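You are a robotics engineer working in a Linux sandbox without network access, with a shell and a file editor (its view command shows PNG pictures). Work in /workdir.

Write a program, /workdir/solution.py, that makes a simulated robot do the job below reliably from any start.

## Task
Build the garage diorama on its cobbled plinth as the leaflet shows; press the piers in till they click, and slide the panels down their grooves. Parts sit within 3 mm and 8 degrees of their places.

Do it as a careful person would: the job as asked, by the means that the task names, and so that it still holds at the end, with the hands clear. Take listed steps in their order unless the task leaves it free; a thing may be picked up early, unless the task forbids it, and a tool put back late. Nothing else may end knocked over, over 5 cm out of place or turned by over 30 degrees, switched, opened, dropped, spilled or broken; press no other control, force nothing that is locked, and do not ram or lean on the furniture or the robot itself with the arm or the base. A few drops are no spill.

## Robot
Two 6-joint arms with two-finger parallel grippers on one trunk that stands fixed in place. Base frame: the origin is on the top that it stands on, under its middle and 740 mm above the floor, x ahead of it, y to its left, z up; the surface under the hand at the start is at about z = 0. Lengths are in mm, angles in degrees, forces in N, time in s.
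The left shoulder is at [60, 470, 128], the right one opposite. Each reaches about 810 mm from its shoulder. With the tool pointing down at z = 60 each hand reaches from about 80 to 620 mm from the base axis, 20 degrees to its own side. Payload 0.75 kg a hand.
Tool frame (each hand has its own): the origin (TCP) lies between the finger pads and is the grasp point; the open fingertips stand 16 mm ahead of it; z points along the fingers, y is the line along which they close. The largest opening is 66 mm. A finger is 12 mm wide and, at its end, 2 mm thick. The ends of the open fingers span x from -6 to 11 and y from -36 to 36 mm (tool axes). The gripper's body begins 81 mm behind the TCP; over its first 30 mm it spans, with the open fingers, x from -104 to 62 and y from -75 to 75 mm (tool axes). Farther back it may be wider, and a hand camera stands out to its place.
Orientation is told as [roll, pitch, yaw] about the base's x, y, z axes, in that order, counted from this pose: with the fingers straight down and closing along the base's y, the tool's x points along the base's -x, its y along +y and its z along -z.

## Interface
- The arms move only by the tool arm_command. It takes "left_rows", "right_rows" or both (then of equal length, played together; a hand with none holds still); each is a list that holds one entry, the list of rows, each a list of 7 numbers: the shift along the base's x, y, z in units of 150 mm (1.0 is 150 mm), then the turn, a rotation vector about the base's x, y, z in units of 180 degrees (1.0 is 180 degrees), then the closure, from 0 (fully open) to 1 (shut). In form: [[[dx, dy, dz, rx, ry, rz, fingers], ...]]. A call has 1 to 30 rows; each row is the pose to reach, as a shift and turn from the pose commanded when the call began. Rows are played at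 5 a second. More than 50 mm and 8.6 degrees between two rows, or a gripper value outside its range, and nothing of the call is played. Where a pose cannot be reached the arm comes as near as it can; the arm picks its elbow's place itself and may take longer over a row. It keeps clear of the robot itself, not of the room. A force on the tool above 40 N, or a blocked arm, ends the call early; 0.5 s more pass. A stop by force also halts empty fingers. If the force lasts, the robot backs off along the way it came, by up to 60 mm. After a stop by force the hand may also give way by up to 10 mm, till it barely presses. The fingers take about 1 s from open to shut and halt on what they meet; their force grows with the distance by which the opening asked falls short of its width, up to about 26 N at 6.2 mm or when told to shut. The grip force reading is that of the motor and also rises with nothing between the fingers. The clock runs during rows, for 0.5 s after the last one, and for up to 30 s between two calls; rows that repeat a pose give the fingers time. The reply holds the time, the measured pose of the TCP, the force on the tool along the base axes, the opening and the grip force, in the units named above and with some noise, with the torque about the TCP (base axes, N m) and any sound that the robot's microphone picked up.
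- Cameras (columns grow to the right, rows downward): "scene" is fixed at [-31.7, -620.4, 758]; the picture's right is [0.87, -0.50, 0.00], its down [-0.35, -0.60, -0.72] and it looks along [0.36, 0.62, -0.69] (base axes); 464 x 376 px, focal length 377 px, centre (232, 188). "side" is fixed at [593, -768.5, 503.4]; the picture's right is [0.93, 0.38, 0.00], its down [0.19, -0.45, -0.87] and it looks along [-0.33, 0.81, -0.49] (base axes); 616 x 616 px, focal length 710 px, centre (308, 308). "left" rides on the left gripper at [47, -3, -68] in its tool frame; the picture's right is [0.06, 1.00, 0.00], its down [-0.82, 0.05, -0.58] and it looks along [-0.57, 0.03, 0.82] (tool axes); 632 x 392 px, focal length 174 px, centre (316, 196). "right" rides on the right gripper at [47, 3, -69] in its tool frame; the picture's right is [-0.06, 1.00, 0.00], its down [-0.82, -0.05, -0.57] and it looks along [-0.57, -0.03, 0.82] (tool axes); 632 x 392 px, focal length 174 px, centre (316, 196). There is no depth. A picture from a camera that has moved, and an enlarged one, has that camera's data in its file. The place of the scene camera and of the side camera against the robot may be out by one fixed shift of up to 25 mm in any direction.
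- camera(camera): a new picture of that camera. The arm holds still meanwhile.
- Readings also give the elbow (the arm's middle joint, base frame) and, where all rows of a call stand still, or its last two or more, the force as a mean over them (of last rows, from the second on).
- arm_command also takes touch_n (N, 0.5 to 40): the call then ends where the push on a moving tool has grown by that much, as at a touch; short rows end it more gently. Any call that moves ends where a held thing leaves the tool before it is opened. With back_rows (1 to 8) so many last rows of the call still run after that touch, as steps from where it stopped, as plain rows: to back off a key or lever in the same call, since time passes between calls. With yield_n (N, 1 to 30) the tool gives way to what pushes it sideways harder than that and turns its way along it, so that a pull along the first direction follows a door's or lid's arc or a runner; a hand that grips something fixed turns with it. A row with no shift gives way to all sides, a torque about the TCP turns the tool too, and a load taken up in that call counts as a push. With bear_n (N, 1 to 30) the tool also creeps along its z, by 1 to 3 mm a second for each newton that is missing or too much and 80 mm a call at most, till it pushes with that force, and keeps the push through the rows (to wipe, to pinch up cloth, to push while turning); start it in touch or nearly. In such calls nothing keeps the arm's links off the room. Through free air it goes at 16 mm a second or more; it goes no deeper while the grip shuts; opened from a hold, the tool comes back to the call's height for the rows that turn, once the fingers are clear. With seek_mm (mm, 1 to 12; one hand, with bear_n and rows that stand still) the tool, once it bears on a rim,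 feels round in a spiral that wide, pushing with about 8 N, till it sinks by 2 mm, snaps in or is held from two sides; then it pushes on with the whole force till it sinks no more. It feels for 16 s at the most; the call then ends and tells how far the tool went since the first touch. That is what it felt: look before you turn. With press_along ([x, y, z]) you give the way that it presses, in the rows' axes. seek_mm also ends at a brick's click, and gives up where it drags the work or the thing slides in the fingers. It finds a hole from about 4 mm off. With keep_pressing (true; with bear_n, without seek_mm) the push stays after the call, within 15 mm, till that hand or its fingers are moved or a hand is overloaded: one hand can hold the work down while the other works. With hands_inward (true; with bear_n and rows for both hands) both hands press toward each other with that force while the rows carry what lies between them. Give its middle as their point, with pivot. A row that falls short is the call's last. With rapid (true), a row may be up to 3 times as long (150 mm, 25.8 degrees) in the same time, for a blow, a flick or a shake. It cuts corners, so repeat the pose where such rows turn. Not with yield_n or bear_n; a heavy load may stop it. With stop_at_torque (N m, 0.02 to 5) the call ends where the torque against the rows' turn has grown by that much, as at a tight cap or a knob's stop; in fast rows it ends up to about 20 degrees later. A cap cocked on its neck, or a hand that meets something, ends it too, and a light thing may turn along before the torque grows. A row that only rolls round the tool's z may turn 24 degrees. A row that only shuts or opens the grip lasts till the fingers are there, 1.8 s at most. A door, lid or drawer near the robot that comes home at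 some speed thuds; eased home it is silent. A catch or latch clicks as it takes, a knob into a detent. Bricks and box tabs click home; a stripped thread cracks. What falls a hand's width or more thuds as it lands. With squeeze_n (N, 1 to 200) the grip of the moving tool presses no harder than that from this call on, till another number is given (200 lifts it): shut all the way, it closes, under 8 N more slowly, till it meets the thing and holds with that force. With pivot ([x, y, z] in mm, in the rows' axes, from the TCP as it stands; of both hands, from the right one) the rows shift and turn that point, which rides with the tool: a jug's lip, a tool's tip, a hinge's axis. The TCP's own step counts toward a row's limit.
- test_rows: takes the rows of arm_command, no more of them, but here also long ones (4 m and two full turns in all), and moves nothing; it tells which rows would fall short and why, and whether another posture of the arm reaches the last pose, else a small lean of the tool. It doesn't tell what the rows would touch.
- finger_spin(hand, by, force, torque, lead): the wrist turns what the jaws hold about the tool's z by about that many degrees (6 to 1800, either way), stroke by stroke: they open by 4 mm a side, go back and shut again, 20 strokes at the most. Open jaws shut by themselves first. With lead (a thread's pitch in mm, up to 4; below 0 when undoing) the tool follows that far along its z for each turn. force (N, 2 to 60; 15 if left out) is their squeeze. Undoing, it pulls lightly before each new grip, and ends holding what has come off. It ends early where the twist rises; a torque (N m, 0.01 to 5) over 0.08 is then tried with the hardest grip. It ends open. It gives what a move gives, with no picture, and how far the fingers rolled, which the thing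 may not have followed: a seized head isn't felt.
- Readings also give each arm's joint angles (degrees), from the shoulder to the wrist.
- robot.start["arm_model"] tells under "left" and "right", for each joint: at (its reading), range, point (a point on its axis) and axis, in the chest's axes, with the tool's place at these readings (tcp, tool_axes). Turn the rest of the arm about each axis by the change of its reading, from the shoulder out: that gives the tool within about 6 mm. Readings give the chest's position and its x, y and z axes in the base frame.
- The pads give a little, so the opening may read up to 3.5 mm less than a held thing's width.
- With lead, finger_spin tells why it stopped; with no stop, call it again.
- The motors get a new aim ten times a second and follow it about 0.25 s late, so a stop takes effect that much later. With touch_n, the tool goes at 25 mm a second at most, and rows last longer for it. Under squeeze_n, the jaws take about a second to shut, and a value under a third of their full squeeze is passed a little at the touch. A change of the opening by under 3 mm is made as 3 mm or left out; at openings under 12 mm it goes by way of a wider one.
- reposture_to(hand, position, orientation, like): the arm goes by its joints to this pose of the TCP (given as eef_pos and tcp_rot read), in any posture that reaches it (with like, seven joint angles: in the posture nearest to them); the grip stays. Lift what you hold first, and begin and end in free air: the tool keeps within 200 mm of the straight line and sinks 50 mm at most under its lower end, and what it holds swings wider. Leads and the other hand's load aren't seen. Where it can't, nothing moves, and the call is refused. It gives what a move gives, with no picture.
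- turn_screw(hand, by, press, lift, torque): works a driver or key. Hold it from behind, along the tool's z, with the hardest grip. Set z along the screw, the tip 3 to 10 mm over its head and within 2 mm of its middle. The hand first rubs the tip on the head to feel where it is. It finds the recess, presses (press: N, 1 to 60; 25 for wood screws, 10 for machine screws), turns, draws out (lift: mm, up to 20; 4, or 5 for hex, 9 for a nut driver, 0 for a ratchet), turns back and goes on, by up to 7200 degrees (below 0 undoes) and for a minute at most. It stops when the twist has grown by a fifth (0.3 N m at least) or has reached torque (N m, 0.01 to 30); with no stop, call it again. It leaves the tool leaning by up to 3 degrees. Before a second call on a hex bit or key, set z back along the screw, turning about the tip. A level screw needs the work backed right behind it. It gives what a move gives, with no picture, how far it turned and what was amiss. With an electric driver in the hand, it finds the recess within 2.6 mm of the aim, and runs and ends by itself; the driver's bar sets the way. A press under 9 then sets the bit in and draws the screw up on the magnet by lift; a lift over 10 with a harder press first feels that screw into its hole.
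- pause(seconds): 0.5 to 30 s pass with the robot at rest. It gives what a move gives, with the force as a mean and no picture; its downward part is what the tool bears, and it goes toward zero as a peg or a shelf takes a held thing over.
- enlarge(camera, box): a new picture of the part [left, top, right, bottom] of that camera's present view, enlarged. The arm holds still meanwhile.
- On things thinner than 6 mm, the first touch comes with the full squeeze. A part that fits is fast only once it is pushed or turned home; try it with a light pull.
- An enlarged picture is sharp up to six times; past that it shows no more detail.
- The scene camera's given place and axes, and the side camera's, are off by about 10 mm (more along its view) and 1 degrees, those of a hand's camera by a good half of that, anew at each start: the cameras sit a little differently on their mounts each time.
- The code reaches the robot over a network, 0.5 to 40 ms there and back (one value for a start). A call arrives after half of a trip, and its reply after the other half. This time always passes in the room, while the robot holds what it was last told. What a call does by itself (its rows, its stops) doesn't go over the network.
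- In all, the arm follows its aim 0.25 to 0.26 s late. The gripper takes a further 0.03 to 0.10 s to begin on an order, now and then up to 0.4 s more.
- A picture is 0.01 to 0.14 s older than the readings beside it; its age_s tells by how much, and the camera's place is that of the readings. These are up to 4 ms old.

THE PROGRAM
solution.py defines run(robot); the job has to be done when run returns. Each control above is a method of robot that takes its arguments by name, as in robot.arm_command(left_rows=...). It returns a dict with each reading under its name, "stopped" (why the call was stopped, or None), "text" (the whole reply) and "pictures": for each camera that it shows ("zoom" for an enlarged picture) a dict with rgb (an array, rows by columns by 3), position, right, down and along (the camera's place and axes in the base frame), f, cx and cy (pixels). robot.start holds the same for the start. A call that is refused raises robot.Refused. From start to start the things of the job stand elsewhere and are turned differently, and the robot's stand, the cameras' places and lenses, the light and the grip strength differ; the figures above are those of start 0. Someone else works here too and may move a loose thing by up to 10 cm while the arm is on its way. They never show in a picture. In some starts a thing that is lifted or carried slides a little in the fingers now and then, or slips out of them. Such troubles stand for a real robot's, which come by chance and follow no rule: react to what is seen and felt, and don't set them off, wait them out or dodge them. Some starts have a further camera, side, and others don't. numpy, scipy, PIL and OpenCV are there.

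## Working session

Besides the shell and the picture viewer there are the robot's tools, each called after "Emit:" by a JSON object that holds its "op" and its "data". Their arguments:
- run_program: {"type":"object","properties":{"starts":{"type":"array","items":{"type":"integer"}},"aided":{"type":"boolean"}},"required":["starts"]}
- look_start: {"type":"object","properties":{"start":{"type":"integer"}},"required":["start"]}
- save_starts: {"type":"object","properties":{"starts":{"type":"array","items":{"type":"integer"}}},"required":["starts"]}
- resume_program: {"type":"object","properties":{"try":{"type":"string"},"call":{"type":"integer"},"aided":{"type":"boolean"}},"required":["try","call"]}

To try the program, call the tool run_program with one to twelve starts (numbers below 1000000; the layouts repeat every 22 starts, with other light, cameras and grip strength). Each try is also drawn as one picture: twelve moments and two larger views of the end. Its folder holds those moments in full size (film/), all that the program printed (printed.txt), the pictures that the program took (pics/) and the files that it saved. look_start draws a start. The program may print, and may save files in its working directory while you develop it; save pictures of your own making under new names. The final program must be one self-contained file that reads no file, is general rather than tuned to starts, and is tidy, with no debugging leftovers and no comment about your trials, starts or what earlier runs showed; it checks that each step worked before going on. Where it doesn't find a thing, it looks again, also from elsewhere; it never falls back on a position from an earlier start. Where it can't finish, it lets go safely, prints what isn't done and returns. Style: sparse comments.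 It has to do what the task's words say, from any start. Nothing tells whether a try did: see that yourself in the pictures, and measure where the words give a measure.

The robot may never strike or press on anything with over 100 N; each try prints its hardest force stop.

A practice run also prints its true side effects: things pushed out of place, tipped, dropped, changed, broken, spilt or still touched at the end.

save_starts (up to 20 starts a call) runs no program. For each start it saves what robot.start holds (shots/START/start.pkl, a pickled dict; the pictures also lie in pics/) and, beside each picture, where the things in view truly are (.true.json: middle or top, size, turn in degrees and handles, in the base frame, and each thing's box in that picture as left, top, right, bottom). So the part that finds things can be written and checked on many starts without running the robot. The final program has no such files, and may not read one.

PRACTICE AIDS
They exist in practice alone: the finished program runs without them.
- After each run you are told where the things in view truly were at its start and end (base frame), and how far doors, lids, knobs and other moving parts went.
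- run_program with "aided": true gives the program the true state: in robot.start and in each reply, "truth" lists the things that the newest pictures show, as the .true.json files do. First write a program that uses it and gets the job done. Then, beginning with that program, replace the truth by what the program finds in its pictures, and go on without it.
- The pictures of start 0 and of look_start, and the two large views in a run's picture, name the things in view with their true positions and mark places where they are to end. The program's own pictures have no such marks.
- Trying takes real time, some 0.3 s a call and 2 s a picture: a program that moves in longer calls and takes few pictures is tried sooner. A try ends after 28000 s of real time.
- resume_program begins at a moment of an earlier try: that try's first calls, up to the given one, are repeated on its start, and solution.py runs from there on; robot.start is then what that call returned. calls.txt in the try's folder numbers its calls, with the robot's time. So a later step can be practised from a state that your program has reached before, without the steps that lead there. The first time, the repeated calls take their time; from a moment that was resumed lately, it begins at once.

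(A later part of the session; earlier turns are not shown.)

```bash
cd /workdir && cat src/m8_carry.py
```

```text
LIFTING_JOINT = np.eye(6)[1]
PINCH, TIPS = pose([PAD_MIDDLE, 0, 9]), np.array([PAD_MIDDLE, 0, FINGERTIP])
# How far off a part may sit in the fingers, in mm and degrees along the tool's axes.
GRASPED = [0.9, 0.4, 0.7, 0.3, 0.8, 0.7]


class Rethink(Trouble):
    """A part has been seen to need another plan."""


def around(kind, T, margin):
    return (apply(T, kind.corners) + margin * BOTH_WAYS[:, None]).reshape(-1, 3)


def level_edges(view):
    """How much a picture's texture runs along its rows, which changes little with the light."""
    step = 0.007 * view.f
    down, right = ((g ** 2).sum(2) for g in np.gradient(np.log(view.blurred(step) + 8) * step, axis=(0, 1)))
    share = down / (down + right + 0.001)
    return share - cv2.blur(share, (1, int(10 * step) | 1))


class Imprint:
    """The look of a part in the fingers, by which later views tell how it has slid or turned there."""

    def __init__(self, view, part):
        eye, rays = view.T[:3, 3], unit(view.rays(view.lattice(4)) @ view.T[:3, :3].T)
        reach, paint, _ = first_hits([part, view.hand], eye, rays)
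        own = np.random.default_rng(0).permutation(np.flatnonzero((reach < np.inf) & (paint != HAND_PAINT)))[:1500]
        if len(own) < 10:
            raise Trouble("the %s is out of sight" % part.shape.name)
        self.points = eye + rays[own] * reach[own, None]
        self.look = self.sample(view, level_edges(view), np.zeros((1, 3)))[0]

    @staticmethod
    def motion(slip):
        return nudged(np.eye(4), np.array([slip[0], 0, slip[1], 0, slip[2] * DEG, 0]), PINCH[:3, 3])

    def sample(self, view, image, slips):
        uv = view.project([apply(self.motion(slip), self.points) for slip in slips])
        values = cv2.remap(image, uv.astype(np.float32), None, cv2.INTER_LINEAR)
        return unit(values - values.mean(1, keepdims=True))

    def compare(self, view, down):
        """The part's likeliest slip between the pads, if any, and how well its look then agrees."""
        image, chance = level_edges(view), np.random.default_rng(0)
        ways = np.array([[down[0], down[2], 0], [-down[2], down[0], 0], Z])
        slips = np.r_[np.outer(np.arange(-8, 12, 0.4), ways[0]), chance.normal(size=(500, 3)) * [2, 3, 6]]
        for scale in (0.8, 0.4, 0.2, 0.1):
            match = self.sample(view, image, slips) @ self.look
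            worth = match - np.abs(slips @ ways.T) @ [0.007, 0.025, 0.02]
            best = slips[np.argsort(-worth)[:6]]
            slips = np.r_[best, best.repeat(25, 0) + scale * chance.normal(size=(150, 3)) * [1, 1, 2]]
        still = self.sample(view, image, np.zeros((1, 3)))[0] @ self.look
        moved = (match[worth.argmax()] + worth.max()) / 2
        return (self.motion(best[0]), moved) if moved > still + 0.13 else (None, still)


class Carry:
    """A part's way from where it rests to its goal, in the fingers of one arm."""

    def __init__(self, bench, part, move):
        self.bench, self.part, self.move = bench, part, move
        self.arm, self.kind, self.goal, self.final = move.arm, part.shape, move.target, move.final
        self.others = bench.things(part)
        self.hold = self.expected = self.imprint = None
        self.views, self.unlatched = [], bench.unlatched()

    def perform(self, entries):
        self.take()
        if self.final:
            self.bring(entries[0] + 14)
            if not self.sight_seat():
                self.bench.find_plinth_again()
                self.goal = self.bench.plinth.T @ self.move.seat
                self.bring(entries[0] + 14)
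                self.sight_seat()
            self.insert(entries)
        else:
            self.bring(14)
            self.stand()
        self.let_go()
        self.confirm()

    @property
    def axes(self):
        """Level axes that are turned like the goal."""
        return rot_z(math.atan2(-self.goal[0, 1], self.goal[1, 1]))

    def offset(self):
        """Where the held part is, seen from its goal."""
        return (gap(self.arm.tool() @ self.hold, self.goal).reshape(2, 3) @ self.axes).ravel()

    def height(self):
        return self.offset()[2]

    def tool_for(self, height, miss=(0, 0, 0)):
        return nudged(self.goal, np.r_[self.axes @ [miss[0], miss[1], height], 0, 0, miss[2]]) @ inv(self.hold)

    def headroom(self, tool):
        return grasps_of(self.kind).headroom(self.part.T, tool)

    def approach(self):
        """Goes over the part and makes sure of its place; gives the tool's pose for the grasp."""
        arm, part, move = self.arm, self.part, self.move
        self.bench.use(arm)
        arm.closure = 1 - move.opening / FULL_OPENING
        tool = part.T @ move.turn @ move.grasp
        travel(arm, arm.solve(shifted(tool, self.headroom(tool) * Z)), self.bench.terrain(wary=move.wary))
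        if abs(arm.opening - move.opening) > 3:
            arm.grip(move.opening)
        views = [arm.look_at(around(self.kind, part.T, 3))]
        turns = [0, 180] if part.lying and self.kind is not DRUM else [0]
        spread = np.array(resting_spread(part, self.bench.plinth, 1.2, 70 / self.kind.radius))
        seen = best_turn(part, turns, views, spread, self.others, 1.1)
        if seen.fit < 0.8 * part.fit:
            rival = best_turn(part, turns, views, spread * [4, 4, 1, 4, 4, 3], self.others, 1.1)
            seen = rival if rival.fit > 1.15 * seen.fit else seen
        if seen.fit < 0.65 * min(part.fit, 0.45):
            raise Trouble("the %s has moved" % self.kind.name)
        turned_round, part.T = seen.T[:3, 2] @ part.T[:3, 2] < 0, seen.T
        if turned_round:
            raise Rethink("the %s lies the other way round" % self.kind.name)
        return part.T @ move.turn @ move.grasp

    def take(self):
        arm, tool = self.arm, self.approach()
        arm.line(tool, step=10)
        arm.settle(tool, within=FINE * [2.4, 1.8, 1, 2, 2, 3], axes=tool[:3, :3], tries=8, free=False)
        arm.grip(0)
        if abs(arm.opening + 1 - self.move.width) > 2:
            raise Trouble("the fingers miss the %s" % self.kind.name)
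        # Closing centres and squares the part between the pads, and leaves the rest of the error.
        error = gap(inv(tool) @ arm.tool(), np.eye(4)) * [1, 0, 1, 0, 1, 0]
        self.expected = inv(self.move.grasp @ nudged(np.eye(4), error))
        self.note_hold(self.expected)
        self.imprint = Imprint(self.look_in_hand(), Thing(self.kind, self.hold))
        self.lift_out()
        self.measure()

    def lift_out(self):
        """Raises the part clear of what it stands in."""
        points = around(self.kind, self.arm.tool() @ self.hold, 1)
        rim = self.bench.terrain(self.part, False).levels[0][map_index(points)].max()
        self.arm.lift(max(rim + 8 - points[:, 2].min(), 24))

    def note_hold(self, hold):
        self.hold = hold
        self.arm.load = np.zeros((0, 3)) if hold is None else apply(hold, np.r_[self.kind.corners, self.kind.marks[::3, 0]])

    def check_hold(self):
        if self.arm.opening < max(self.move.width - 3.4, 1.5):
            self.note_hold(None)
            raise Trouble("the %s has slipped out" % self.kind.name)

    def look_in_hand(self):
        """A view of the held part, placed in the tool's frame."""
        view = self.arm.look_at(around(self.kind, self.arm.tool() @ self.hold, 8))
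        view.T, view.hand.T = self.arm.mount, np.eye(4)
        return view

    def slip_in(self, view):
        """The part's slip since the last view, where its outline bears that out, and how well its look agrees."""
        def outlined(T, spread=GRASPED, frame=PINCH):
            return fit(Thing(self.kind, T), [view], spread, (), frame)

        slip, match = self.imprint.compare(view, -self.arm.tool()[2, :3])
        least = 0.75
        if self.kind is LANTERN:
            # It has no texture to go by.
            slid, least = outlined(self.hold, [0.1, 0.1, 6, 0.1, 0.1, 0.1], self.hold).T, 1.0
            slip = slid @ inv(self.hold) if norm(gap(slid, self.hold)) > 1.5 else None
        if slip is not None and outlined(slip @ self.hold).fit < least * outlined(self.hold).fit:
            slip = None
        return slip, match

    def measure(self, free=True):
        """Finds how the part sits in the fingers; gives how far it has shifted there."""
        self.check_hold()
        before, view = self.hold, self.look_in_hand()
        slip, match = self.slip_in(view)
        seen = Thing(self.kind, before if slip is None else slip @ before)
        if slip is not None:
            self.views, self.expected = [], slip @ self.expected
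        if free:
            self.views.append(view)
            seen = fit(Thing(self.kind, self.expected), self.views[-3:], GRASPED, (), PINCH)
            if max(seen.fit, match) < 0.15:
                raise Trouble("the %s has turned in the fingers" % self.kind.name)
        if free or slip is not None:
            self.imprint = Imprint(view, seen)
            self.note_hold(seen.T)
        return norm(apply(self.hold, self.kind.corners) - apply(before, self.kind.corners)).max()

    def carry_to(self, height):
        self.bench.use(self.arm)
        travel(self.arm, self.arm.solve(self.tool_for(height)), self.bench.terrain(self.part, self.move.wary))

    def bring(self, height):
        """Carries the part to a height over its goal."""
        for _ in range(3):
            self.carry_to(height)
            if self.measure() < 5:
                break

    def follow_seat(self, views, T):
        """Corrects the goal by views of the plinth, with the part at T; tells whether they show it."""
        seen = self.bench.track(views, self.goal[:3, 3], [Thing(self.kind, T), *self.others])
        self.goal = (self.bench.plinth.T if seen is None else seen) @ self.move.seat
        return seen is not None

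    def sight_seat(self):
        """Looks at what the part is to stand on, from where the arm now is."""
        held = Thing(self.kind, self.arm.tool() @ self.hold)
        views = [self.arm.look(), self.arm.look_at(around(self.kind, self.goal, 25))]
        found = self.follow_seat(views, held.T)
        if self.kind is CHIMNEY:
            roof = next(part for part in self.bench.built if part.shape is ROOF)
            others = [held, *(thing for thing in self.others if thing is not roof)]
            seen = fit(Thing(ROOF, roof.T), views, [1, 1, 0.6, 0.2, 0.2, 0.6], others, self.goal)
            self.goal = seen.T @ inv(roof.T) @ self.bench.plinth.T @ self.move.seat
            return found or seen.fit > 0.25
        return found or self.kind is ROOF

    def touch_down(self, spot, entry):
        """Lowers the part by one joint alone, which keeps its line; tells whether it sank past the entry."""
        arm, tip = self.arm, self.hold[:3, 3]
        across, along, half = self.kind.play
        within = np.r_[0.55 * across, 0.5 * along, 1.2, 0.6 * DEG, 0.6 * DEG, min(0.5 * across / (half + 0.1), 3 * DEG)]
        q = arm.solve(self.tool_for(entry, spot))
        down = LIFTING_JOINT / -arm.jacobian(apply(arm.tool(), tip))[2, 1]
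        arm.settle(arm.tool(q - 3.2 * down), tip, within, self.axes)
        arm.send([arm.aim_for(down * (self.height() - entry + 2.5))])
        stalls = 0
        for _ in range(5):
            self.check_hold()
            before = self.height() - entry
            if before < -2.8 or stalls > (across > 1):
                break
            if not arm.send([arm.aim + down * k for k in (1, 2, 3)]):
                return False
            stalls += before - (self.height() - entry) < 0.8 and before < 2
        if self.height() - entry < -2.5 and self.kind is not LANTERN:
            self.measure(free=False)
        return self.height() - entry < -2.5

    def insert(self, entries):
        """Tries the likeliest spots for each seat, one after another, till the part goes home."""
        across, along, half = self.kind.play

        def fits(miss):
            return (np.abs(miss[..., 0]) + half * np.abs(miss[..., 2]) < across) & (np.abs(miss[..., 1]) < along)

        spots = np.random.default_rng(0).standard_t(2, size=(700, 3)).clip(-9, 9) * [0.55, 0.55, 0.3 * DEG]
        spots[0] = 0
        near, odds = fits(0.8 * (spots[:, None] - spots)), np.ones(len(spots))
        for entry in entries:
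            self.arm.line(self.tool_for(entry + 5), step=5)
            jams = 0
            for attempt in itertools.count(1):
                sank = self.touch_down(spots[(near @ odds).argmax() if attempt > 1 else 0], entry)
                miss = self.offset()[[0, 1, 5]]
                if sank and (entry > entries[-1] or self.slide(0.3 * miss, entry)):
                    break
                odds[fits(0.9 * (spots - miss))] *= 0.2
                jams += sank
                self.arm.lift(entry + 6 - self.height())
                self.measure()
                if attempt == 20 or jams == 4:
                    raise Trouble("the %s does not go into its seat" % self.kind.name)
                if attempt % 5 == 0 and self.final:
                    self.sight_seat()

    def slide(self, miss, entry):
        """Slides the entered part down and presses it home; a pier must click."""
        arm, height, clicks = self.arm, np.inf, self.kind.clicks and self.final

        def home():
            return self.bench.unlatched() < self.unlatched if clicks else self.height() < 1.3

        while 1.5 < self.height() < height - 1.5:
            height = self.height()
            if height > 9:
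                q = arm.solve(self.tool_for(max(height - 36, -1), miss))
                arm.send([q + arm.lead(q, np.clip((q - arm.q) / (0.3 * DEG), -1, 1))], touch_n=30)
            else:
                arm.line(self.tool_for(-1.5, miss), step=4)
            self.check_hold()
        for push in range(2, 31 if clicks else 15, 4):
            if home() or (push > 12 and self.height() > 4):
                break
            if self.height() < -4:
                raise Trouble("the %s gives way in the fingers" % self.kind.name)
            arm.send([arm.aim_for(arm.solve(self.tool_for(self.height() - 1, miss)) - arm.q, push)])
            self.check_hold()
        return home() or (self.height() < min(entry - 3.5, 5) and not clicks)

    def stand(self):
        """Stands the part on a level place."""
        self.arm.line(self.tool_for(5), step=5)
        self.touch_down(np.zeros(3), 0)

    def let_go(self):
        """Opens the fingers and lifts them clear."""
        arm = self.arm
        if self.hold is not None:
            self.part.T = arm.tool() @ self.hold
        arm.send([arm.aim_for(np.zeros(6))])
        opening = max(self.move.opening, min(arm.opening + 12, FULL_OPENING))
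        arm.grip(opening)
        if arm.opening < opening - 4:
            # Fingers that press outward on something would drag it up.
            arm.grip(arm.opening - 1)
        self.note_hold(None)
        arm.lift(self.headroom(arm.tool()))

    def give_back(self):
        """After a mishap, returns what is still in the fingers to where it came from, or else lowers it till it touches."""
        self.goal, self.final = self.part.T @ self.move.turn, False
        with contextlib.suppress(Trouble):
            if self.hold is not None:
                self.check_hold()
                self.lift_out()
                self.carry_to(24)
                self.measure()
                self.insert([10])
        with contextlib.suppress(Trouble):
            if self.hold is not None and norm(self.offset()[:3]) > 5:
                drop = apply(self.arm.tool(), self.arm.load)[:, 2].min() - MAT_TOP
                self.arm.line(shifted(self.arm.tool(), -drop * Z), step=5, touch_n=12)
        with contextlib.suppress(Trouble):
            self.let_go()

    def confirm(self):
        """Checks that the released part stands at its goal, from elsewhere too if in doubt."""
        def seated(thing):
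            error = gap(thing.T, self.goal)
            return thing.fit > 0.15 and abs(error[2]) < 2.5 and norm(error[3:5]) < 6 * DEG

        def located(views):
            tries = [fit(Thing(self.kind, shifted(self.goal, up * Z)), views, [1.5, 1.5, 1, 1.5, 1.5, 2], self.others)
                     for up in (0, 4, 8)]
            return max(tries, key=lambda thing: thing.fit * (1 + 0.2 * seated(thing)))

        points = around(self.kind, self.goal, 8)
        views = [self.arm.look_at(points)]
        if self.final:
            self.follow_seat([self.arm.look(), *views], self.goal)
        seen = located(views)
        if not seated(seen):
            seen = located(self.bench.look_over(points, [], 3, True))
        if seen.fit < 0.15:
            raise Trouble("the %s is not where it was put" % self.kind.name)
        if not seated(seen):
            self.part.T = seen.T
            raise Rethink("the %s does not stand right" % self.kind.name)
        level = (seen.T - self.goal)[:3, 3] * [1, 1, 0]
        self.part.T = self.bench.plinth.T @ self.move.seat if self.final else shifted(self.goal, level)
```

Emit:
{"op": "resume_program", "data": {"try": "033_start149", "call": 403}}

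```text
start 149: the program ran to its end; ended at 1283 s after 818 calls; force stops 0; side effects: garage yard is still touched; picture: runs/034_start149/film.png
truly, at the start (base frame, mm): long window panel middle [475.0, 370.0, 39.0], turned -90.0 degrees; garage door panel middle [400.0, 370.0, 39.0], turned -90.0 degrees; short window panel middle [475.0, 243.0, 39.0], turned -90.0 degrees; short window panel middle [400.0, 243.0, 39.0], turned -90.0 degrees; low yard panel middle [315.0, 370.0, 23.0], turned -90.0 degrees; low yard panel middle [315.0, 250.0, 23.0], turned -90.0 degrees; slate roof middle [517.0, -374.0, 27.0], turned -162.0 degrees; brick chimney middle [332.0, -236.0, 22.0], turned 75.0 degrees; petrol dispenser middle [325.0, -275.0, 36.0], turned -90.0 degrees; street lantern post middle [325.0, -345.0, 58.0], turned -90.0 degrees; blue oil drum middle [87.0, -29.0, 13.0], turned -17.0 degrees; blue oil drum middle [205.0, -101.0, 18.0], turned -176.0 degrees; tall brick pier middle [243.0, 155.0, 43.0], turned -90.0 degrees; tall brick pier middle [243.0, 99.0, 43.0], turned -90.0 degrees; tall brick pier middle [243.0, 43.0, 43.0], turned -90.0 degrees; tall brick pier middle [243.0, -13.0, 43.0], turned -90.0 degrees
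truly, at the end (base frame, mm): long window panel middle [465.0, 70.0, 63.0], turned 90.0 degrees; garage door panel middle [385.0, 70.0, 63.0], turned 90.0 degrees; short window panel middle [425.0, 125.0, 63.0], turned 180.0 degrees; short window panel middle [425.0, 15.0, 63.0], turned -180.0 degrees; low yard panel middle [315.0, 369.0, 23.0], turned -90.0 degrees; low yard panel middle [254.0, 415.0, 203.0], turned -1.0 degrees; slate roof middle [518.0, -374.0, 27.0], turned -162.0 degrees; brick chimney middle [332.0, -236.0, 22.0], turned 75.0 degrees; petrol dispenser middle [325.0, -276.0, 36.0], turned -90.0 degrees; street lantern post middle [325.0, -346.0, 58.0], turned -90.0 degrees; blue oil drum middle [87.0, -29.0, 13.0], turned -17.0 degrees; blue oil drum middle [205.0, -101.0, 18.0], turned -175.0 degrees; tall brick pier middle [385.0, 125.0, 59.0], turned 0.0 degrees; tall brick pier middle [465.0, 125.0, 59.0], turned 90.0 degrees; tall brick pier middle [385.0, 15.0, 59.0], turned -180.0 degrees; tall brick pier middle [465.0, 15.0, 59.0], turned 179.0 degrees
0 000000000000000000100000
1 000000000200000000000010
Stopped, as dev stop.
Not done: yard panel, yard panel, roof, chimney, drum, drum, pump, lantern.
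.*.*.*.*.*.*~.*.*~.*.*~.*~.*~.*~.*~.*~.*~.*~.*.*~.*~.*.*.*.*.*~.*.*~.*.*.*.*.*.*~.*~.*.*~.*.*.*~.*~.*.*.*.*.*.*~.*~.* | calls 1221 t 1283.1 real 1094
```

```bash
cd /workdir; grep RELEASE runs/034_start149/trace.txt | cut -c1-200
```

```text
 424  601.5 RELEASE 0 0 [0.44 0.06 0.08] w 0 F [-1.3  3.7  8.7] [ 0.93 -1.76  0.04 -0.   -0.   -0.12]
 438  613.4 RELEASE 1 0 [0.49 0.09 0.07] w 7.7 F [-4.5 10.4  8.4] [0.94 0.81 0.67 0.52 0.12 0.11]
 451  623.9 RELEASE 0 0 [0.43 0.08 0.08] w 0 F [-1.7  3.5  9.7] [-0.46  0.21  0.49  0.2   0.12 -0.18]
 466  636.7 RELEASE 1 0 [0.42 0.06 0.09] w 7.7 F [-5.6 10.7  7. ] [-0.4  -0.95  0.58  0.16  0.43 -0.24]
 479  647.3 RELEASE 0 0 [0.43 0.08 0.08] w 0 F [-4.2  9.2  6.5] [ 0.19 -0.64  0.84  0.15 -0.04 -0.16]
 497  661.8 RELEASE 1 0 [0.46 0.08 0.08] w 7.7 F [-5.  10.4  7.2] [ 0.74 -0.75  1.26 -0.26 -0.05 -0.12]
 511  673.8 RELEASE 0 0 [0.46 0.07 0.09] w 0 F [-2.6  3.4  8.2] [ 1.18 -1.55  1.04 -0.15 -0.13 -0.09]
 528  687.5 RELEASE 1 0 [0.41 0.07 0.09] w 7.7 F [-3.8  6.7  9.5] [ 0.1  -0.34  1.26 -0.12  0.27  0.08]
 539  696.2 RELEASE 0 0 [0.38 0.07 0.09] w 0 F [-5.4 11.3  7.6] [-0.23 -0.58  0.51  0.12  0.1   0.06]
 557  710.7 RELEASE 1 0 [0.42 0.09 0.07] w 7.7 F [-4.9 10.1  7.7] [ 0.85 -0.89  0.54  0.12 -0.01  0.02]
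 572  722.3 RELEASE 0 0 [0.49 0.1  0.06] w 0 F [-3.4 10.2  8.3] [-0.73 -1.19  0.93  0.05  0.51  0.04]
 595  740.9 RELEASE 1 0 [0.5  0.07 0.1 ] w 7.7 F [-3.5  7.1  8.8] [ 1.04 -0.64  0.67 -0.22  0.01 -0.02]
 612  754.1 RELEASE 0 0 [0.4  0.06 0.08] w 0 F [-1.   1.8  7.9] [ 0.35 -1.    1.69 -0.07  0.03 -0.01]
 627  766.6 RELEASE 1 0 [0.46 0.05 0.07] w 7.7 F [-4.6 11.9  7.7] [ 2.06 -2.33  1.68 -0.54 -0.37 -0.3 ]
 638  775.2 RELEASE 0 0 [0.48 0.05 0.07] w 0 F [-5.3 10.9 10.3] [ 1.01 -2.05  2.16 -0.26 -0.05 -0.25]
 656  791.9 RELEASE 1 0 [0.34 0.02 0.05] w 7.7 F [-2.2  4.7 23.2] [ 1.91 -1.55  3.44 -0.02 -0.19 -0.29]
 672  805.9 RELEASE 0 0 [0.4  0.02 0.03] w 0 F [-5.9 14.1 21.2] [ 2.3  -3.43  3.17 -0.08 -0.19 -0.29]
 689  821.4 RELEASE 1 0 [0.43 0.02 0.03] w 7.7 F [-6.4 13.  20.8] [ 0.97 -1.32  2.6   0.12  0.02  0.23]
 704  834.5 RELEASE 0 0 [0.42 0.03 0.02] w 0 F [-1.7  2.8 22.8] [ 1.34 -2.34  4.   -0.02  0.11  0.03]
 722  850.5 RELEASE 1 2 [0.24 0.07 0.44] w 7.7 F [-6.5 12.8 20.1] [ 1.14 -3.34  2.04 -0.29  0.01 -0.21]
 743  868.1 RELEASE 0 0 [0.38 0.02 0.04] w 0 F [-0.3  1.3 23.6] [ 0.54 -1.84  2.36 -0.34  0.11  0.  ]
 761  884.5 RELEASE 1 0 [0.4  0.02 0.03] w 7.7 F [-1.8  2.5 24. ] [ 0.66 -0.37  2.65  0.26  0.33  0.03]
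 775  895.6 RELEASE 0 0 [0.49 0.02 0.07] w 0 F [-5.1 12.8  9.2] [ 0.09 -0.21  1.81  0.21  0.13  0.1 ]
 790  908.6 RELEASE 1 0 [0.42 0.02 0.03] w 7.7 F [-3.5  6.8 16.1] [ 0.43 -0.6   1.86  0.09  0.02 -0.28]
 808  922.4 RELEASE 0 0 [0.44 0.02 0.02] w 0 F [-5.  11.6  8.7] [-0.09 -1.65  2.22 -0.14  0.11  0.15]
 826  938.5 RELEASE 1 0 [0.4  0.02 0.02] w 7.7 F [-6.3 14.5 22.1] [ 1.46 -1.21  2.38  0.25  0.02 -0.4 ]
 843  952.9 RELEASE 0 0 [0.44 0.02 0.03] w 0 F [-5.3 10.8 18.9] [ 2.27 -3.2   2.94 -0.4  -0.11 -0.26]
 863  969.1 RELEASE 1 0 [0.37 0.02 0.04] w 7.7 F [-1.9  4.5 10.6] [ 0.4  -0.65  1.88 -0.29 -0.01  0.21]
 881  982.9 RELEASE 0 0 [0.36 0.02 0.03] w 0 F [-0.9  3.  12.7] [ 0.42 -0.01  1.91  0.02  0.01 -0.05]
 897  996.0 RELEASE 1 0 [0.46 0.02 0.05] w 7.7 F [ 0.9 -1.4 10.9] [-0.5  -1.4   1.06 -0.11  0.3   0.17]
 908 1004.7 RELEASE 0 0 [0.42 0.02 0.03] w 0 F [-5.  11.8  7.9] [ 0.26 -0.75  1.13  0.11  0.11  0.12]
 921 1016.1 RELEASE 1 0 [0.42 0.02 0.03] w 7.7 F [-2.7  5.9  8.8] [ 0.66 -1.3   1.81  0.04 -0.1  -0.16]
 938 1030.7 RELEASE 0 0 [0.43 0.02 0.03] w 0 F [-6.  13.  20.2] [ 1.86 -2.97  2.62  0.1  -0.09 -0.06]
 957 1048.1 RELEASE 1 0 [0.44 0.02 0.03] w 7.7 F [-3.   6.4 24.5] [ 1.93 -1.55  2.74  0.25 -0.34 -0.11]
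 972 1061.4 RELEASE 0 0 [0.44 0.02 0.02] w 0 F [-2.4  4.8 23.1] [ 1.38 -2.83  2.98  0.04 -0.16 -0.38]
 988 1076.0 RELEASE 1 0 [0.41 0.02 0.03] w 7.7 F [-7.3 12.6 22. ] [ 0.88 -2.46  3.46  0.12  0.16  0.1 ]
1013 1096.5 RELEASE 0 1 [0.3  0.47 0.16] w 0 F [-6.4 15.3 22.6] [ 0.37 -1.29  3.04 -0.19  0.12 -0.45]
1036 1116.7 RELEASE 1 0 [0.35 0.02 0.04] w 7.7 F [-2.5  5.7 25.3] [ 0.65 -1.07  3.13  0.11  0.15  0.13]
1052 1130.8 RELEASE 0 0 [0.42 0.03 0.02] w 0 F [-4.2  6.6 22.9] [ 1.9  -2.13  3.56 -0.19 -0.07 -0.33]
1069 1146.1 RELEASE 1 0 [0.44 0.02 0.03] w 7.7 F [-2.9  6.9 23.1] [ 1.74 -2.9   3.17 -0.09  0.04 -0.01]
1093 1165.9 RELEASE 0 0 [0.43 0.02 0.03] w 0 F [-5.7 14.4 22.1] [ 0.83 -2.61  2.69 -0.07  0.14  0.18]
1112 1182.4 RELEASE 1 0 [0.41 0.02 0.03] w 7.7 F [-6.7 13.3 21.4] [ 0.68 -1.74  2.62 -0.05  0.14  0.32]
1129 1197.0 RELEASE 0 0 [0.37 0.01 0.03] w 0 F [-4.1  6.9 24.1] [ 0.9  -1.71  2.65  0.02  0.24 -0.22]
1150 1215.2 RELEASE 1 0 [0.42 0.01 0.04] w 7.7 F [-2.4  5.1 23.7] [ 0.96 -1.98  2.37  0.03  0.06  0.52]
1165 1228.4 RELEASE 0 0 [0.44 0.02 0.03] w 0 F [-3.8  6.7 22.6] [ 1.19 -2.41  2.74 -0.03  0.14 -0.41]
1183 1244.7 RELEASE 1 1 [0.29 0.48 0.18] w 7.7 F [-5.9 13.8 21.4] [ 0.82 -2.14  2.6  -0.23  0.23 -0.03]
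1198 1258.1 RELEASE 0 0 [0.41 0.02 0.02] w 0 F [-7.3 14.3 20.3] [ 0.77 -2.03  2.92 -0.05  0.34 -0.04]
1217 1275.4 RELEASE 1 0 [0.41 0.02 0.02] w 7.7 F [-6.8 13.1 22.2] [ 1.15 -2.22  2.02 -0.28  0.1  -0.24]
```

```bash
cd /workdir && cat dev/sf.py; cat dev/trace.py | head -120; cat src/m4_arm.py
```

```text
# usage: sf.py RUN scale idx... ; shows fits
exec(open('/workdir/dev/lib.py').read())
import sys
F=load_fits(sys.argv[1]); ims=[]; sc=float(sys.argv[2])
for i in sys.argv[3:]:
    raw=i.endswith('r'); i=int(i.rstrip('r')); f=F[i]
    for v in f['views']:
        th=[] if f['name']=='seat' or raw else [Thing(KINDS[f['name']],f['T'])]
        ims.append(label(overlay(v,th,scale=sc),'%d %s %.2f'%(i,f['who'],f['fit'])))
show(tile(ims))


# ---- development tracing ----
import pickle, time, json, traceback, os
np.set_printoptions(suppress=True, linewidth=200, precision=2)
U6 = np.array([1, 1, 1, 57.3, 57.3, 57.3])
TR = dict(robot=None, n=0, fits=[], bench=None, label='')
def note(*a): open('trace.txt', 'a').write('%4d %6.1f ' % (TR['robot'].n, TR['robot'].t) + ' '.join(str(x) for x in a) + '\n')
class Logged:
    def __init__(s, robot, n=0):
        s.robot = robot; s.start = robot.start; s.Refused = robot.Refused; s.log = []; s.n = n; s.t = 0
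    def __getattr__(s, name):
        def call(**k):
            try: r = getattr(s.robot, name)(**k)
            except s.Refused as e: note('   !! REFUSED', name, str(e)[:150]); raise
            s.n += 1; s.t = r.get('time', s.t)
            s.log.append(dict(n=s.n, name=name, args=k, reply={a: b for a, b in r.items() if a != 'pictures'}))
            x = ' | '.join(l for l in r.get('text', '').split('\n') if 'heard' in l)
            if r.get('stopped') or x: note('   !!', r.get('stopped') or '', x)
            return r
        return call
def save(name, o): pickle.dump(o, open(name + '.pkl', 'wb'))
def vdict(v):
    d = dict(v.__dict__); d.pop('clear', 0); h = d.pop('hand'); d['tool'] = h.T; d['opening'] = 2 * abs(h.shape.solids[0][0][0, 1]) - 1
    d['rgb'] = cv2.imencode('.jpg', d['rgb'], [cv2.IMWRITE_JPEG_QUALITY, 96, cv2.IMWRITE_JPEG_SAMPLING_FACTOR, cv2.IMWRITE_JPEG_SAMPLING_FACTOR_444])[1]; return d
def tdict(t): return (getattr(t.shape, 'name', 'plinth' if t.shape is PLINTH else 'seat'), t.T.copy(), t.fit)
def tback(d):
    t = Thing(KINDS[d[0]], d[1]); t.fit = d[2] if d[2:] else 0.45; return t
def adict(a): return {k: v for k, v in a.__dict__.items() if k not in ('robot', 'lens')}
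def bdict(b):
    return dict(arms=[adict(a) for a in b.arms], busy=b.busy and b.busy.name, plinth=b.plinth and b.plinth.T, fixtures=[t.T for t in b.fixtures], loose=[tdict(t) for t in b.loose],
                built=[tdict(t) for t in b.built], bare=np.packbits(b.bare), ground=np.round(b.ground).astype(np.uint16), n=TR['robot'].n)
def wrap(owner, name, before=None, after=None):
    f = owner[name] if isinstance(owner, dict) else getattr(owner, name)
    def g(*a, **k):
        c = before(*a, **k) if before else None
        try: r = f(*a, **k)
        except Trouble as e:
            if not hasattr(e, 'told'): e.told = 1; note('   TROUBLE in', name, e)
            raise
        if after: after(r, c, *a, **k)
        return r
    if isinstance(owner, dict): owner[name] = g
    else: setattr(owner, name, g)
def fit_after(r, T0, thing, views, spread, others=(), frame=None, levels=None):
    import sys
    who = [sys._getframe(k).f_code.co_name for k in range(2, 8)]; who = [w for w in who if w in ('approach', 'measure', 'track', 'sight_seat', 'confirm', 'inspect')]
    if not who: return
    F = frame if frame is not None else pose(thing.middle); p = F[:3, 3] if who[0] in ('sight_seat', 'track') else apply(T0, (0, 0, 0))
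    d = np.r_[(apply(thing.T @ inv(T0), p) - p) @ F[:3, :3], gap(thing.T, T0)[3:] @ F[:3, :3]] * U6
    note('   fit#%d' % len(TR['fits']), who[0], '%.2f' % thing.fit, d)
    TR['fits'].append(dict(who=who[0], name=tdict(thing)[0], T0=T0, T=thing.T, fit=thing.fit, views=[vdict(v) for v in views], spread=spread, others=[tdict(t) for t in others], frame=frame, n=TR['robot'].n))
wrap(globals(), 'fit', lambda thing, *a, **k: thing.T.copy(), fit_after)
def desc(T): return 'lean %.0f az %.0f' % (np.arccos(-T[2, 2]) / DEG, math.atan2(-T[1, 0], -T[0, 0]) / DEG)
def chose(c, _, bench, place, avoid):
    m = c.move; note('MOVE', c.kind.name, c.arm.name, 'cost 0.0', c.part.middle.round(), desc(c.part.T @ m.turn @ m.grasp), '->', m.target[:3, 3].round(), desc(m.target @ m.grasp), 'goal' if m.final else 'STATION', '' if m.wary else 'UNWARY')
wrap(globals(), 'choose', None, chose)
def step_begin(bench, place, *a):
    k = PLACES.index(place); TR.setdefault('states', {})[k] = bdict(bench); note('==== step', k, place.kind.name); TR['label'] += ' %d:' % k
wrap(globals(), 'install', step_begin)
def touched(r, c, s, aim, entry):
    note('   touch', r, 'aim', aim * [1, 1, 57.3], 'off', s.offset() * U6 - [0, 0, entry, 0, 0, 0], 'Fz %.0f' % s.arm.force[2], 'calls', TR['robot'].n - c); TR['label'] += 'i' if r else '.'
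wrap(Arm, 'settle', lambda *a, **k: TR['robot'].n, lambda r, c, a, T, tip=(0, 0, 0), *x, **k: note('        settle', r, TR['robot'].n - c, a.miss(T, tip) * U6, 'q3 %.0f' % (a.q[2] / DEG)))
wrap(Carry, 'touch_down', lambda *a: TR['robot'].n, touched)
wrap(Carry, 'slide', None, lambda r, c, s, *a: note('   slide', r, s.offset() * U6, 'F', s.arm.force, 'unlatched', s.bench.unlatched()))
wrap(globals(), 'press', lambda b, *a: b.unlatched(), lambda r, c, b, spot, *a: (note('   press', spot.round(), c, '->', b.unlatched()), TR.__setitem__('label', TR['label'] + 'p')))
wrap(Carry, 'take', None, lambda r, c, s, *a: note('   took', 'w %.1f' % s.arm.opening, gap(s.hold, inv(s.move.grasp)) * U6))
def compared(r, c, s, view):
    TR.setdefault('imprints', []).append(dict(n=TR['robot'].n, view=vdict(view), slip=r[0], match=r[1], hold=s.hold, name=s.kind.name, points=s.imprint.points[::10].astype(np.float32)))
    if r[0] is not None: note('   SLIP', (gap(r[0] @ PINCH, PINCH) * U6)[[0, 2, 4]], 'down', -s.arm.tool()[2, [0, 2]], 'm %.2f' % r[1]); TR['label'] += '~'
    elif r[1] < 0.3: note('   low match %.2f' % r[1])
wrap(Carry, 'slip_in', None, compared)
for name in ('approach', 'bring', 'let_go', 'confirm', 'insert', 'stand', 'perform'): wrap(Carry, name)
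wrap(Carry, 'give_back', lambda s: (note('   GIVE BACK', s.hold is not None), TR.__setitem__('label', TR['label'] + 'G')))
wrap(Bench, 'find_plinth_again', lambda b: b.plinth.T, lambda r, c, b: (note('   PLINTH AGAIN', gap(b.plinth.T, c) * U6), TR.__setitem__('label', TR['label'] + 'P')))
wrap(Carry, 'stand', None, lambda *a: TR.__setitem__('label', TR['label'] + '*'))
def searched(r, c, b, area, views, rounds):
    TR['searches'] = TR.get('searches', 0) + 1; TR['label'] += 'S'
    save('search%d' % TR['searches'], dict(views=[vdict(v) for v in views], area=area, bench=c))
    note('searched', np.ravel(area).round(), len(views), 'views; missing', [k.name for k in b.missing()])
    for t in b.loose: note('     ', t.shape.name, t.middle.round(1), 'up', t.T[:3, 2], 'yaw %.0f' % (heading(t.T) / DEG), 'fit %.2f' % t.fit)
    if b.missing(): print('missing', [k.name for k in b.missing()])
wrap(Bench, 'search', lambda b, *a: bdict(b), searched)
KINDS = {p.kind.name: p.kind for p in PLACES}
def restore(bench, D):
    for a, d in zip(bench.arms, D['arms']): a.__dict__.update(d); a.load = np.zeros((0, 3))
    bench.busy = {a.name: a for a in bench.arms}.get(D['busy']); bench.plinth = Thing(PLINTH, D['plinth'])
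    bench.fixtures = [Thing(s, T) for s, T in zip((ARM_BASE, ARM_BASE, MAST), D['fixtures'])]
    bench.loose, bench.built = ([tback(d) for d in D[k]] for k in ('loose', 'built'))
    bench.bare = np.unpackbits(D['bare']).reshape(MAP_SIZE) > 0; bench.ground = D['ground'].astype(np.float32)
    if 'clicks' not in D['arms'][0]: bench.arms[0].clicks = sum(t.shape.clicks for t in bench.built)
real_run = run
def run(robot):
    TR['robot'] = robot = Logged(robot); t0 = time.time(); G = globals(); save('start', {k: v for k, v in robot.start.items() if k != 'pictures'})
    if 'RESUME' in G:
        import zlib, base64
        k, D = pickle.loads(zlib.decompress(base64.b64decode(RESUME))); robot.n = D['n']
        for n in ('left', 'right'):
            robot.start.setdefault('pictures', {}).setdefault(n, dict(rgb=np.zeros((392, 632, 3), np.uint8), f=174, cx=316, cy=196, right=X, down=Y, along=Z, position=X))
        def survey(b):
            restore(b, D)
            for a in b.arms: a.lens.f = a.lens_f
        Bench.survey = survey
        inst = install
        G['install'] = lambda bench, place, *a: inst(bench, place, *a) if PLACES.index(place) >= k else None
    if 'LAST' in G:
        inst2 = G['install']
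        def limited(bench, place, *a):
            if PLACES.index(place) > LAST: TR.setdefault('states', {})[PLACES.index(place)] = bdict(bench); raise Trouble('dev stop')
            return inst2(bench, place, *a)
        G['install'] = limited
    wrap(Bench, '__init__', None, lambda r, c, b, robot: [setattr(a, 'lens_f', a.lens.f) for a in b.arms])
    try: real_run(robot)
    except Exception: print(traceback.format_exc()[-900:])
    finally:
        print(TR['label'], '| calls', robot.n, 't', robot.t, 'real %.0f' % (time.time() - t0))
        save('log', robot.log); save('imprints', TR.get('imprints', [])); save('fits', TR['fits']); save('states', TR.get('states', {}))


SHOULDER = np.array([60.0, 470.0, 128.0])
UPPER_ARM = np.array([60.0, 0.0, 300.0])
FOREARM = 300.0
HAND = 199.7
JOINT_LOW = np.array([-170, -100, 16, -170, 14, -171]) * DEG
JOINT_HIGH = np.array([170, 66, 172, 170, 122, 171]) * DEG
FRICTION = np.array([0.1, 0.31, 0.2, 0.13, 0.18, 0.19]) * DEG
# Weights at the elbow, the wrist and the hand, in N, as each joint bears them.
WEIGHTS = np.array([[0, 6.6, 0, 0, 0, 0], [0, 3.9, 3.9, 0, 0, 0], [0, 3.9, 3.9, 3.9, 3.9, 3.9]])
JOINT_SETS = np.array(list(itertools.product((0, 1), repeat=6))[1:])
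STIFFNESS = np.array([250, 265, 227, 100, 100, 50]) * 1000.0
FULL_OPENING = 66.0
READING_NOISE = np.r_[[0.15] * 3, [0.04 * DEG] * 3]
FINE = np.r_[0.5, 0.5, 1.5, 0.6 * DEG, 0.6 * DEG, 0.4 * DEG]
SHAKE = np.array([0.1, 0.15, 0.25, 0.12, 0.2, 0.15]) * DEG


def forward(q, side, links=False):
    """The tool's pose as seen from the shoulder; with links, also each joint's point and axis."""
    turret = rot_z(side * q[0])
    elbow = turret @ rot_y(q[1]) @ UPPER_ARM
    fore = turret @ rot_y(q[1] + q[2])
    wrist = elbow + fore[:, 2] * FOREARM
    rolled = fore @ rot_z(side * q[3])
    R = rolled @ rot_y(q[4]) @ rot_z(side * q[5])
    T = pose(wrist + R[:, 2] * HAND, R)
    if not links:
        return T
    points = np.array([0 * Z, 0 * Z, elbow, wrist, wrist, wrist])
    axes = np.array([side * Z, turret[:, 1], turret[:, 1], side * fore[:, 2], rolled[:, 1], side * R[:, 2]])
    return T, points, axes


def backward(T, side):
    """Joint angles for poses as seen from the shoulder, elbow up; NaN beyond reach."""
    wrist = T[..., :3, 3] - T[..., :3, 2] * HAND
    x, y, z = np.moveaxis(wrist, -1, 0)
    upper, lean = norm(UPPER_ARM), math.atan2(UPPER_ARM[0], UPPER_ARM[2])
    cosine = (norm(wrist) ** 2 - upper ** 2 - FOREARM ** 2) / (2 * upper * FOREARM)
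    bend = np.arccos(np.where(np.abs(cosine) <= 1, cosine, np.nan))
    turn = np.arctan2(y, x)
    lift = np.arctan2(np.hypot(x, y), z) - lean - np.arctan2(FOREARM * np.sin(bend), upper + FOREARM * cosine)
    c, s, cp, sp = np.cos(turn), np.sin(turn), np.cos(lift + bend + lean), np.sin(lift + bend + lean)
    fore = np.stack([c * cp, s * cp, -sp, -s, c, 0 * c, c * sp, s * sp, cp], -1).reshape(*c.shape, 3, 3)
    W = fore @ T[..., :3, :3]
    return np.stack([side * turn, lift, bend + lean, side * np.arctan2(W[..., 1, 2], W[..., 0, 2]),
                     np.arccos(np.clip(W[..., 2, 2], -1, 1)), side * np.arctan2(W[..., 2, 1], -W[..., 2, 0])], -1)


class Arm:
    """One arm, with a model of where its tool and camera truly are."""

    def __init__(self, robot, name):
        self.robot, self.name = robot, name
        self.side = 1 if name == "right" else -1
        self.shoulder = SHOULDER * [1, -self.side, 1]
        self.closure, self.load, self.clicks = 0.0, np.zeros((0, 3)), 0
        self.grey = np.zeros(2)
        self.read(robot.start)
        self.aim, self.trim = self.q, np.zeros((2, 6))
        self.lens = View(robot.start["pictures"][name], name)
        self.told_mount = inv(self.reading) @ self.lens.told
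        self.base, self.offsets, self.mount = pose(self.shoulder), np.zeros(6), self.told_mount

    def read(self, reply):
        turn = Rotation.from_euler("xyz", reply[self.name + "_tcp_rot"], degrees=True).as_matrix()
        self.reading = pose(reply[self.name + "_eef_pos"], turn * [-1, 1, -1])
        self.q = self.joints_of(self.reading)
        self.opening = reply[self.name + "_width"]
        self.force = np.array(reply[self.name + "_contact_force"])
        heard = reply.get("heard") or ""
        self.clicks += heard.count("snap") - heard.count("pop")

    def joints_of(self, reading):
        return backward(shifted(reading, -self.shoulder), self.side)

    def tool(self, q=None):
        return self.base @ forward((self.q if q is None else q) + self.offsets, self.side)

    def joints_for(self, T):
        return backward(inv(self.base) @ T, self.side) - self.offsets

    def solve(self, T):
        """Joint readings that bring the tool to T."""
        q = self.joints_for(T)
        if not ((q > JOINT_LOW) & (q < JOINT_HIGH)).all():
            raise Trouble("the %s arm cannot reach that far" % self.name)
        return q

    def strain(self, poses):
        """A cost that grows toward the joints' limits, the stretched arm and the straight wrist."""
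        q = self.joints_for(poses)
        room = np.minimum(q - JOINT_LOW, JOINT_HIGH - q) / DEG
        room[..., 2] = np.minimum(room[..., 2], (q[..., 2] + self.offsets[2] - JOINT_LOW[2]) / DEG)
        cost = np.maximum(1 - room / [20, 15, 58, 20, 25, 20], 0) ** 2 @ [1.5, 1.5, 2.8, 1.5, 1.5, 1.5]
        return np.where((room > [3, 4, 9, 5, 4, 4]).all(-1), cost, np.inf)

    def jacobian(self, point):
        _, points, axes = forward(self.q + self.offsets, self.side, True)
        axes = axes @ self.base[:3, :3].T
        return np.r_[np.cross(axes, point - apply(self.base, points)).T, axes.T]

    def lead(self, q, way):
        """How far the aims must lie from the joints, against weight and friction, to move them a way (-1 to 1)."""
        T, points, axes = forward(q, self.side, True)
        masses = np.array([points[2], points[3], points[3] + 100 * T[:3, 2]])
        sag = (WEIGHTS * np.cross(axes, masses[:, None] - points)[..., 2]).sum(0) / STIFFNESS
        return sag + self.trim[0] + way * (FRICTION + 0.45 * np.abs(sag) * (WEIGHTS[1] > 0) + self.trim[1])

    def reposture(self, aim):
        """Sets the joints' aims outright, which is steadier than rows; for free air."""
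        T = shifted(forward(aim, self.side), self.shoulder)
        angles = Rotation.from_matrix(T[:3, :3] * [-1, 1, -1]).as_euler("xyz", degrees=True)
        try:
            reply = self.robot.reposture_to(hand=self.name, position=T[:3, 3].tolist(), orientation=angles.tolist(),
                                            like=np.insert(self.q / DEG, 2, 0).tolist())
        except self.robot.Refused:
            return self.play([aim])
        self.read(reply)
        self.aim = self.q if reply["stopped"] else aim
        return not reply["stopped"]

    def play(self, aims, **options):
        """Plays joint aims as rows, and tells whether they ran to their end."""
        queue = []
        for a, b in zip([self.aim, *aims], aims):
            step = gap(forward(b, self.side), forward(a, self.side))
            count = int(max(norm(step[:3]) / 45, norm(step[3:]) / (7.8 * DEG))) + 1
            queue += [a + (b - a) * k / count for k in range(1, count + 1)]
        while True:
            now, queue = (queue, []) if len(queue) <= 30 else (queue[:24], queue[24:])
            start = forward(self.aim, self.side)
            steps = [gap(forward(aim, self.side), start) for aim in now]
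            rows = [[*(s[:3] / 150).tolist(), *(s[3:] / math.pi).tolist(), self.closure] for s in steps]
            reply = self.robot.arm_command(**{self.name + "_rows": [rows]}, **options)
            self.read(reply)
            self.aim = self.q if reply["stopped"] else now[-1]
            if reply["stopped"] or not queue:
                return not reply["stopped"]

    def relax(self):
        """Aims at where the arm stands, so that it presses on nothing."""
        self.reposture(self.aim_for(np.zeros(6)))

    def send(self, aims, **options):
        """Like play, but eases off after a stop."""
        finished = self.play(aims, **options)
        if not finished:
            self.relax()
        return finished

    def follow(self, path, **options):
        """Moves through joint positions, aiming ahead by each joint's lag."""
        aims = [q + self.lead(q, np.clip((q - before) / (0.05 * DEG), -1, 1)) for before, q in zip([self.q, *path], path)]
        self.trim *= 0.9 ** len(path)
        if not self.send(aims + aims[-1:], **options):
            raise Trouble("the %s arm met something" % self.name)

    def sweep(self, a, b):
        """Joint positions from a to b, a row apart."""
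        poses = [self.tool(a + (b - a) * k / 8) for k in range(9)]
        steps = np.array([gap(after, before) for before, after in zip(poses, poses[1:])])
        count = int(8 * max(norm(steps[:, :3]).max() / 34, norm(steps[:, 3:]).max() / (6.5 * DEG))) + 1
        return [a + (b - a) * k / count for k in range(1, count + 1)]

    def swing(self, q):
        """A move by the joints, for free air."""
        self.follow(self.sweep(self.q, q))

    def raised(self, q, by):
        """The joints for a tool so much higher, drawn in toward the shoulder where it must be."""
        T = self.tool(q)
        inward = unit((self.base[:3, 3] - T[:3, 3]) * [1, 1, 0])
        poses = np.array([shifted(T, by * Z + inward * k) for k in np.linspace(0, by, 9)])
        costs = self.strain(poses) + np.linspace(0, 1.5, 9)
        return self.joints_for(poses[costs.argmin()]) if by > 0 and costs.min() < np.inf else q

    def line(self, T, step=15.0, **options):
        """A straight move."""
        start = self.tool()
        twist = gap(T, start)
        count = int(max(norm(twist[:3]) / step, norm(twist[3:]) / (5 * DEG))) + 1
        self.follow([self.solve(nudged(start, twist * k / count)) for k in range(1, count + 1)], **options)

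    def lift(self, by):
        """Straight up, or as nearly so as the arm can."""
        T = shifted(self.tool(), by * Z)
        self.line(T, step=7) if self.strain(T) < np.inf else self.swing(self.raised(self.q, by))

    def miss(self, T, tip):
        now = self.tool()
        return np.r_[apply(T, tip) - apply(now, tip), gap(T, now)[3:]]

    def aim_for(self, change, push=0.0):
        """The aims for a small move of some joints, with the others at rest, and for a downward push in N."""
        return (self.q + change + self.lead(self.q, np.sign(change))
                - push * self.jacobian(self.tool()[:3, 3])[2] / STIFFNESS)

    def correction(self, T, tip, within):
        """The change of as few joints as will do, since each joint that moves lands a little off."""
        scale = np.kron(np.eye(2), within[1].T) / within[0][:, None]
        error, J = scale @ self.miss(T, tip), scale @ self.jacobian(apply(self.tool(), tip))
        changes = np.linalg.pinv(J * JOINT_SETS[:, None]) @ error * JOINT_SETS
        cost = ((error - changes @ J.T) ** 2).sum(1) + JOINT_SETS @ (0.1 + 0.03 * norm(J.T * SHAKE[:, None]) ** 2)
        return np.abs(error).max(), changes[cost.argmin()]

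    def settle(self, T, tip=(0, 0, 0), within=FINE, axes=np.eye(3), tries=12, free=True):
        """Trims the joints until a point of the tool stands at its place, learning their lag meanwhile."""
        for attempt in range(tries):
            worst, change = self.correction(T, tip, (within, axes))
            if worst < 1 + max(0, attempt - 4) / 8:
                return True
            way, before, aim = np.sign(change), self.q, self.aim_for(change)
            if not (self.reposture(aim) if free else self.send([aim])):
                raise Trouble("the %s arm met something" % self.name)
            moved = self.q - before
            short = np.clip(change - moved, -2 * FRICTION, 2 * FRICTION) + way * (way * moved < 0.02 * DEG) * 0.3 * FRICTION
            self.trim = np.clip(self.trim + [0.45 * short, 0.25 * way * short], [-3 * FRICTION, -0.6 * FRICTION], 3 * FRICTION)
        return False

    def grip(self, opening):
        self.closure = 1 - opening / FULL_OPENING
        self.send([self.aim])

    def view_of(self, picture):
        view = View(picture, self.name)
        view.q = self.joints_of(view.told @ inv(self.told_mount))
        view.hand = Thing(hand_shape(round(min(self.opening + 1, FULL_OPENING))), None)
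        return self.place(view)

    def place(self, view):
        view.grey, view.hand.T = self.grey, self.tool(view.q)
        view.T = view.hand.T @ self.mount
        return view

    def look(self):
        return self.view_of(self.robot.camera(camera=self.name)["pictures"][self.name])

    def look_at(self, points):
        """An enlarged picture of some points."""
        lens = self.lens
        lens.T = self.tool() @ self.mount
        uv = np.clip(lens.project(np.reshape(points, (-1, 3))), 0, lens.size)
        size = lens.size * np.clip((1.15 * np.ptp(uv, axis=0) / lens.size).max() + 0.04, 1 / 5, 1)
        corner = np.clip((uv.min(0) + uv.max(0) - size) / 2, 0, lens.size - size)
        reply = self.robot.enlarge(camera=self.name, box=[*corner.tolist(), *(corner + size).tolist()])
        return self.view_of(reply["pictures"]["zoom"])

    def calibrate(self, views):
        """Fits the joints' offsets, the camera's mount and the shoulder's place to the mat's grid."""
        found = [(view.q, *place) for view in views for place in [place_by_grid(view)] if place]
        if len(found) < 7:
            raise Trouble("the %s hand's camera does not find the mat's grid" % self.name)
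        base, offsets, mount = self.base, self.offsets, self.mount
        spread = np.r_[[4 * DEG] * 6, [6] * 3, [0.7 * DEG] * 3, 60, 60, 8, 0.7 * DEG, 0.7 * DEG, 6 * DEG]
        covers = np.array([cover for _, _, cover in found]) + np.diag(READING_NOISE ** 2)

        def misses(x):
            x = x * spread
            self.offsets, self.mount, self.base = offsets + x[:6], nudged(mount, x[6:12]), nudged(base, x[12:])
            return np.array([gap(T, self.tool(q) @ self.mount) for q, T, _ in found])

        # The grid repeats, so views count with their place only once their square is certain.
        waiting, squares, x = np.ones(len(found), bool), np.zeros((len(found), 6)), np.zeros(18)
        while True:
            loose = waiting[:, None, None] * np.diag([1e6, 1e6, 0, 0, 0, 0])
            W = np.linalg.cholesky(np.linalg.inv(covers + loose))
            fit = least_squares(lambda x: np.r_[np.einsum("nji,nj->ni", W, misses(x) - squares).ravel(), x], x,
                                loss="soft_l1", f_scale=2, max_nfev=12)
            x = fit.x
            now = misses(x)
            if not waiting.any():
                break
            J = np.stack([(misses(x + 1e-4 * e) - now)[:, :2] / 1e-4 for e in np.eye(18)], -1)
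            doubt = np.einsum("nai,ij,naj->n", J, np.linalg.inv(fit.jac.T @ fit.jac), J)
            sure = waiting & (doubt <= max(doubt[waiting].min(), 4))
            squares[sure, :2] = np.round(now[sure, :2] / GRID) * GRID
            waiting &= ~sure
        self.base = shifted(self.base, np.r_[whole_squares([self.place(view) for view in views]), 0])
        for view in views:
            self.place(view)
```

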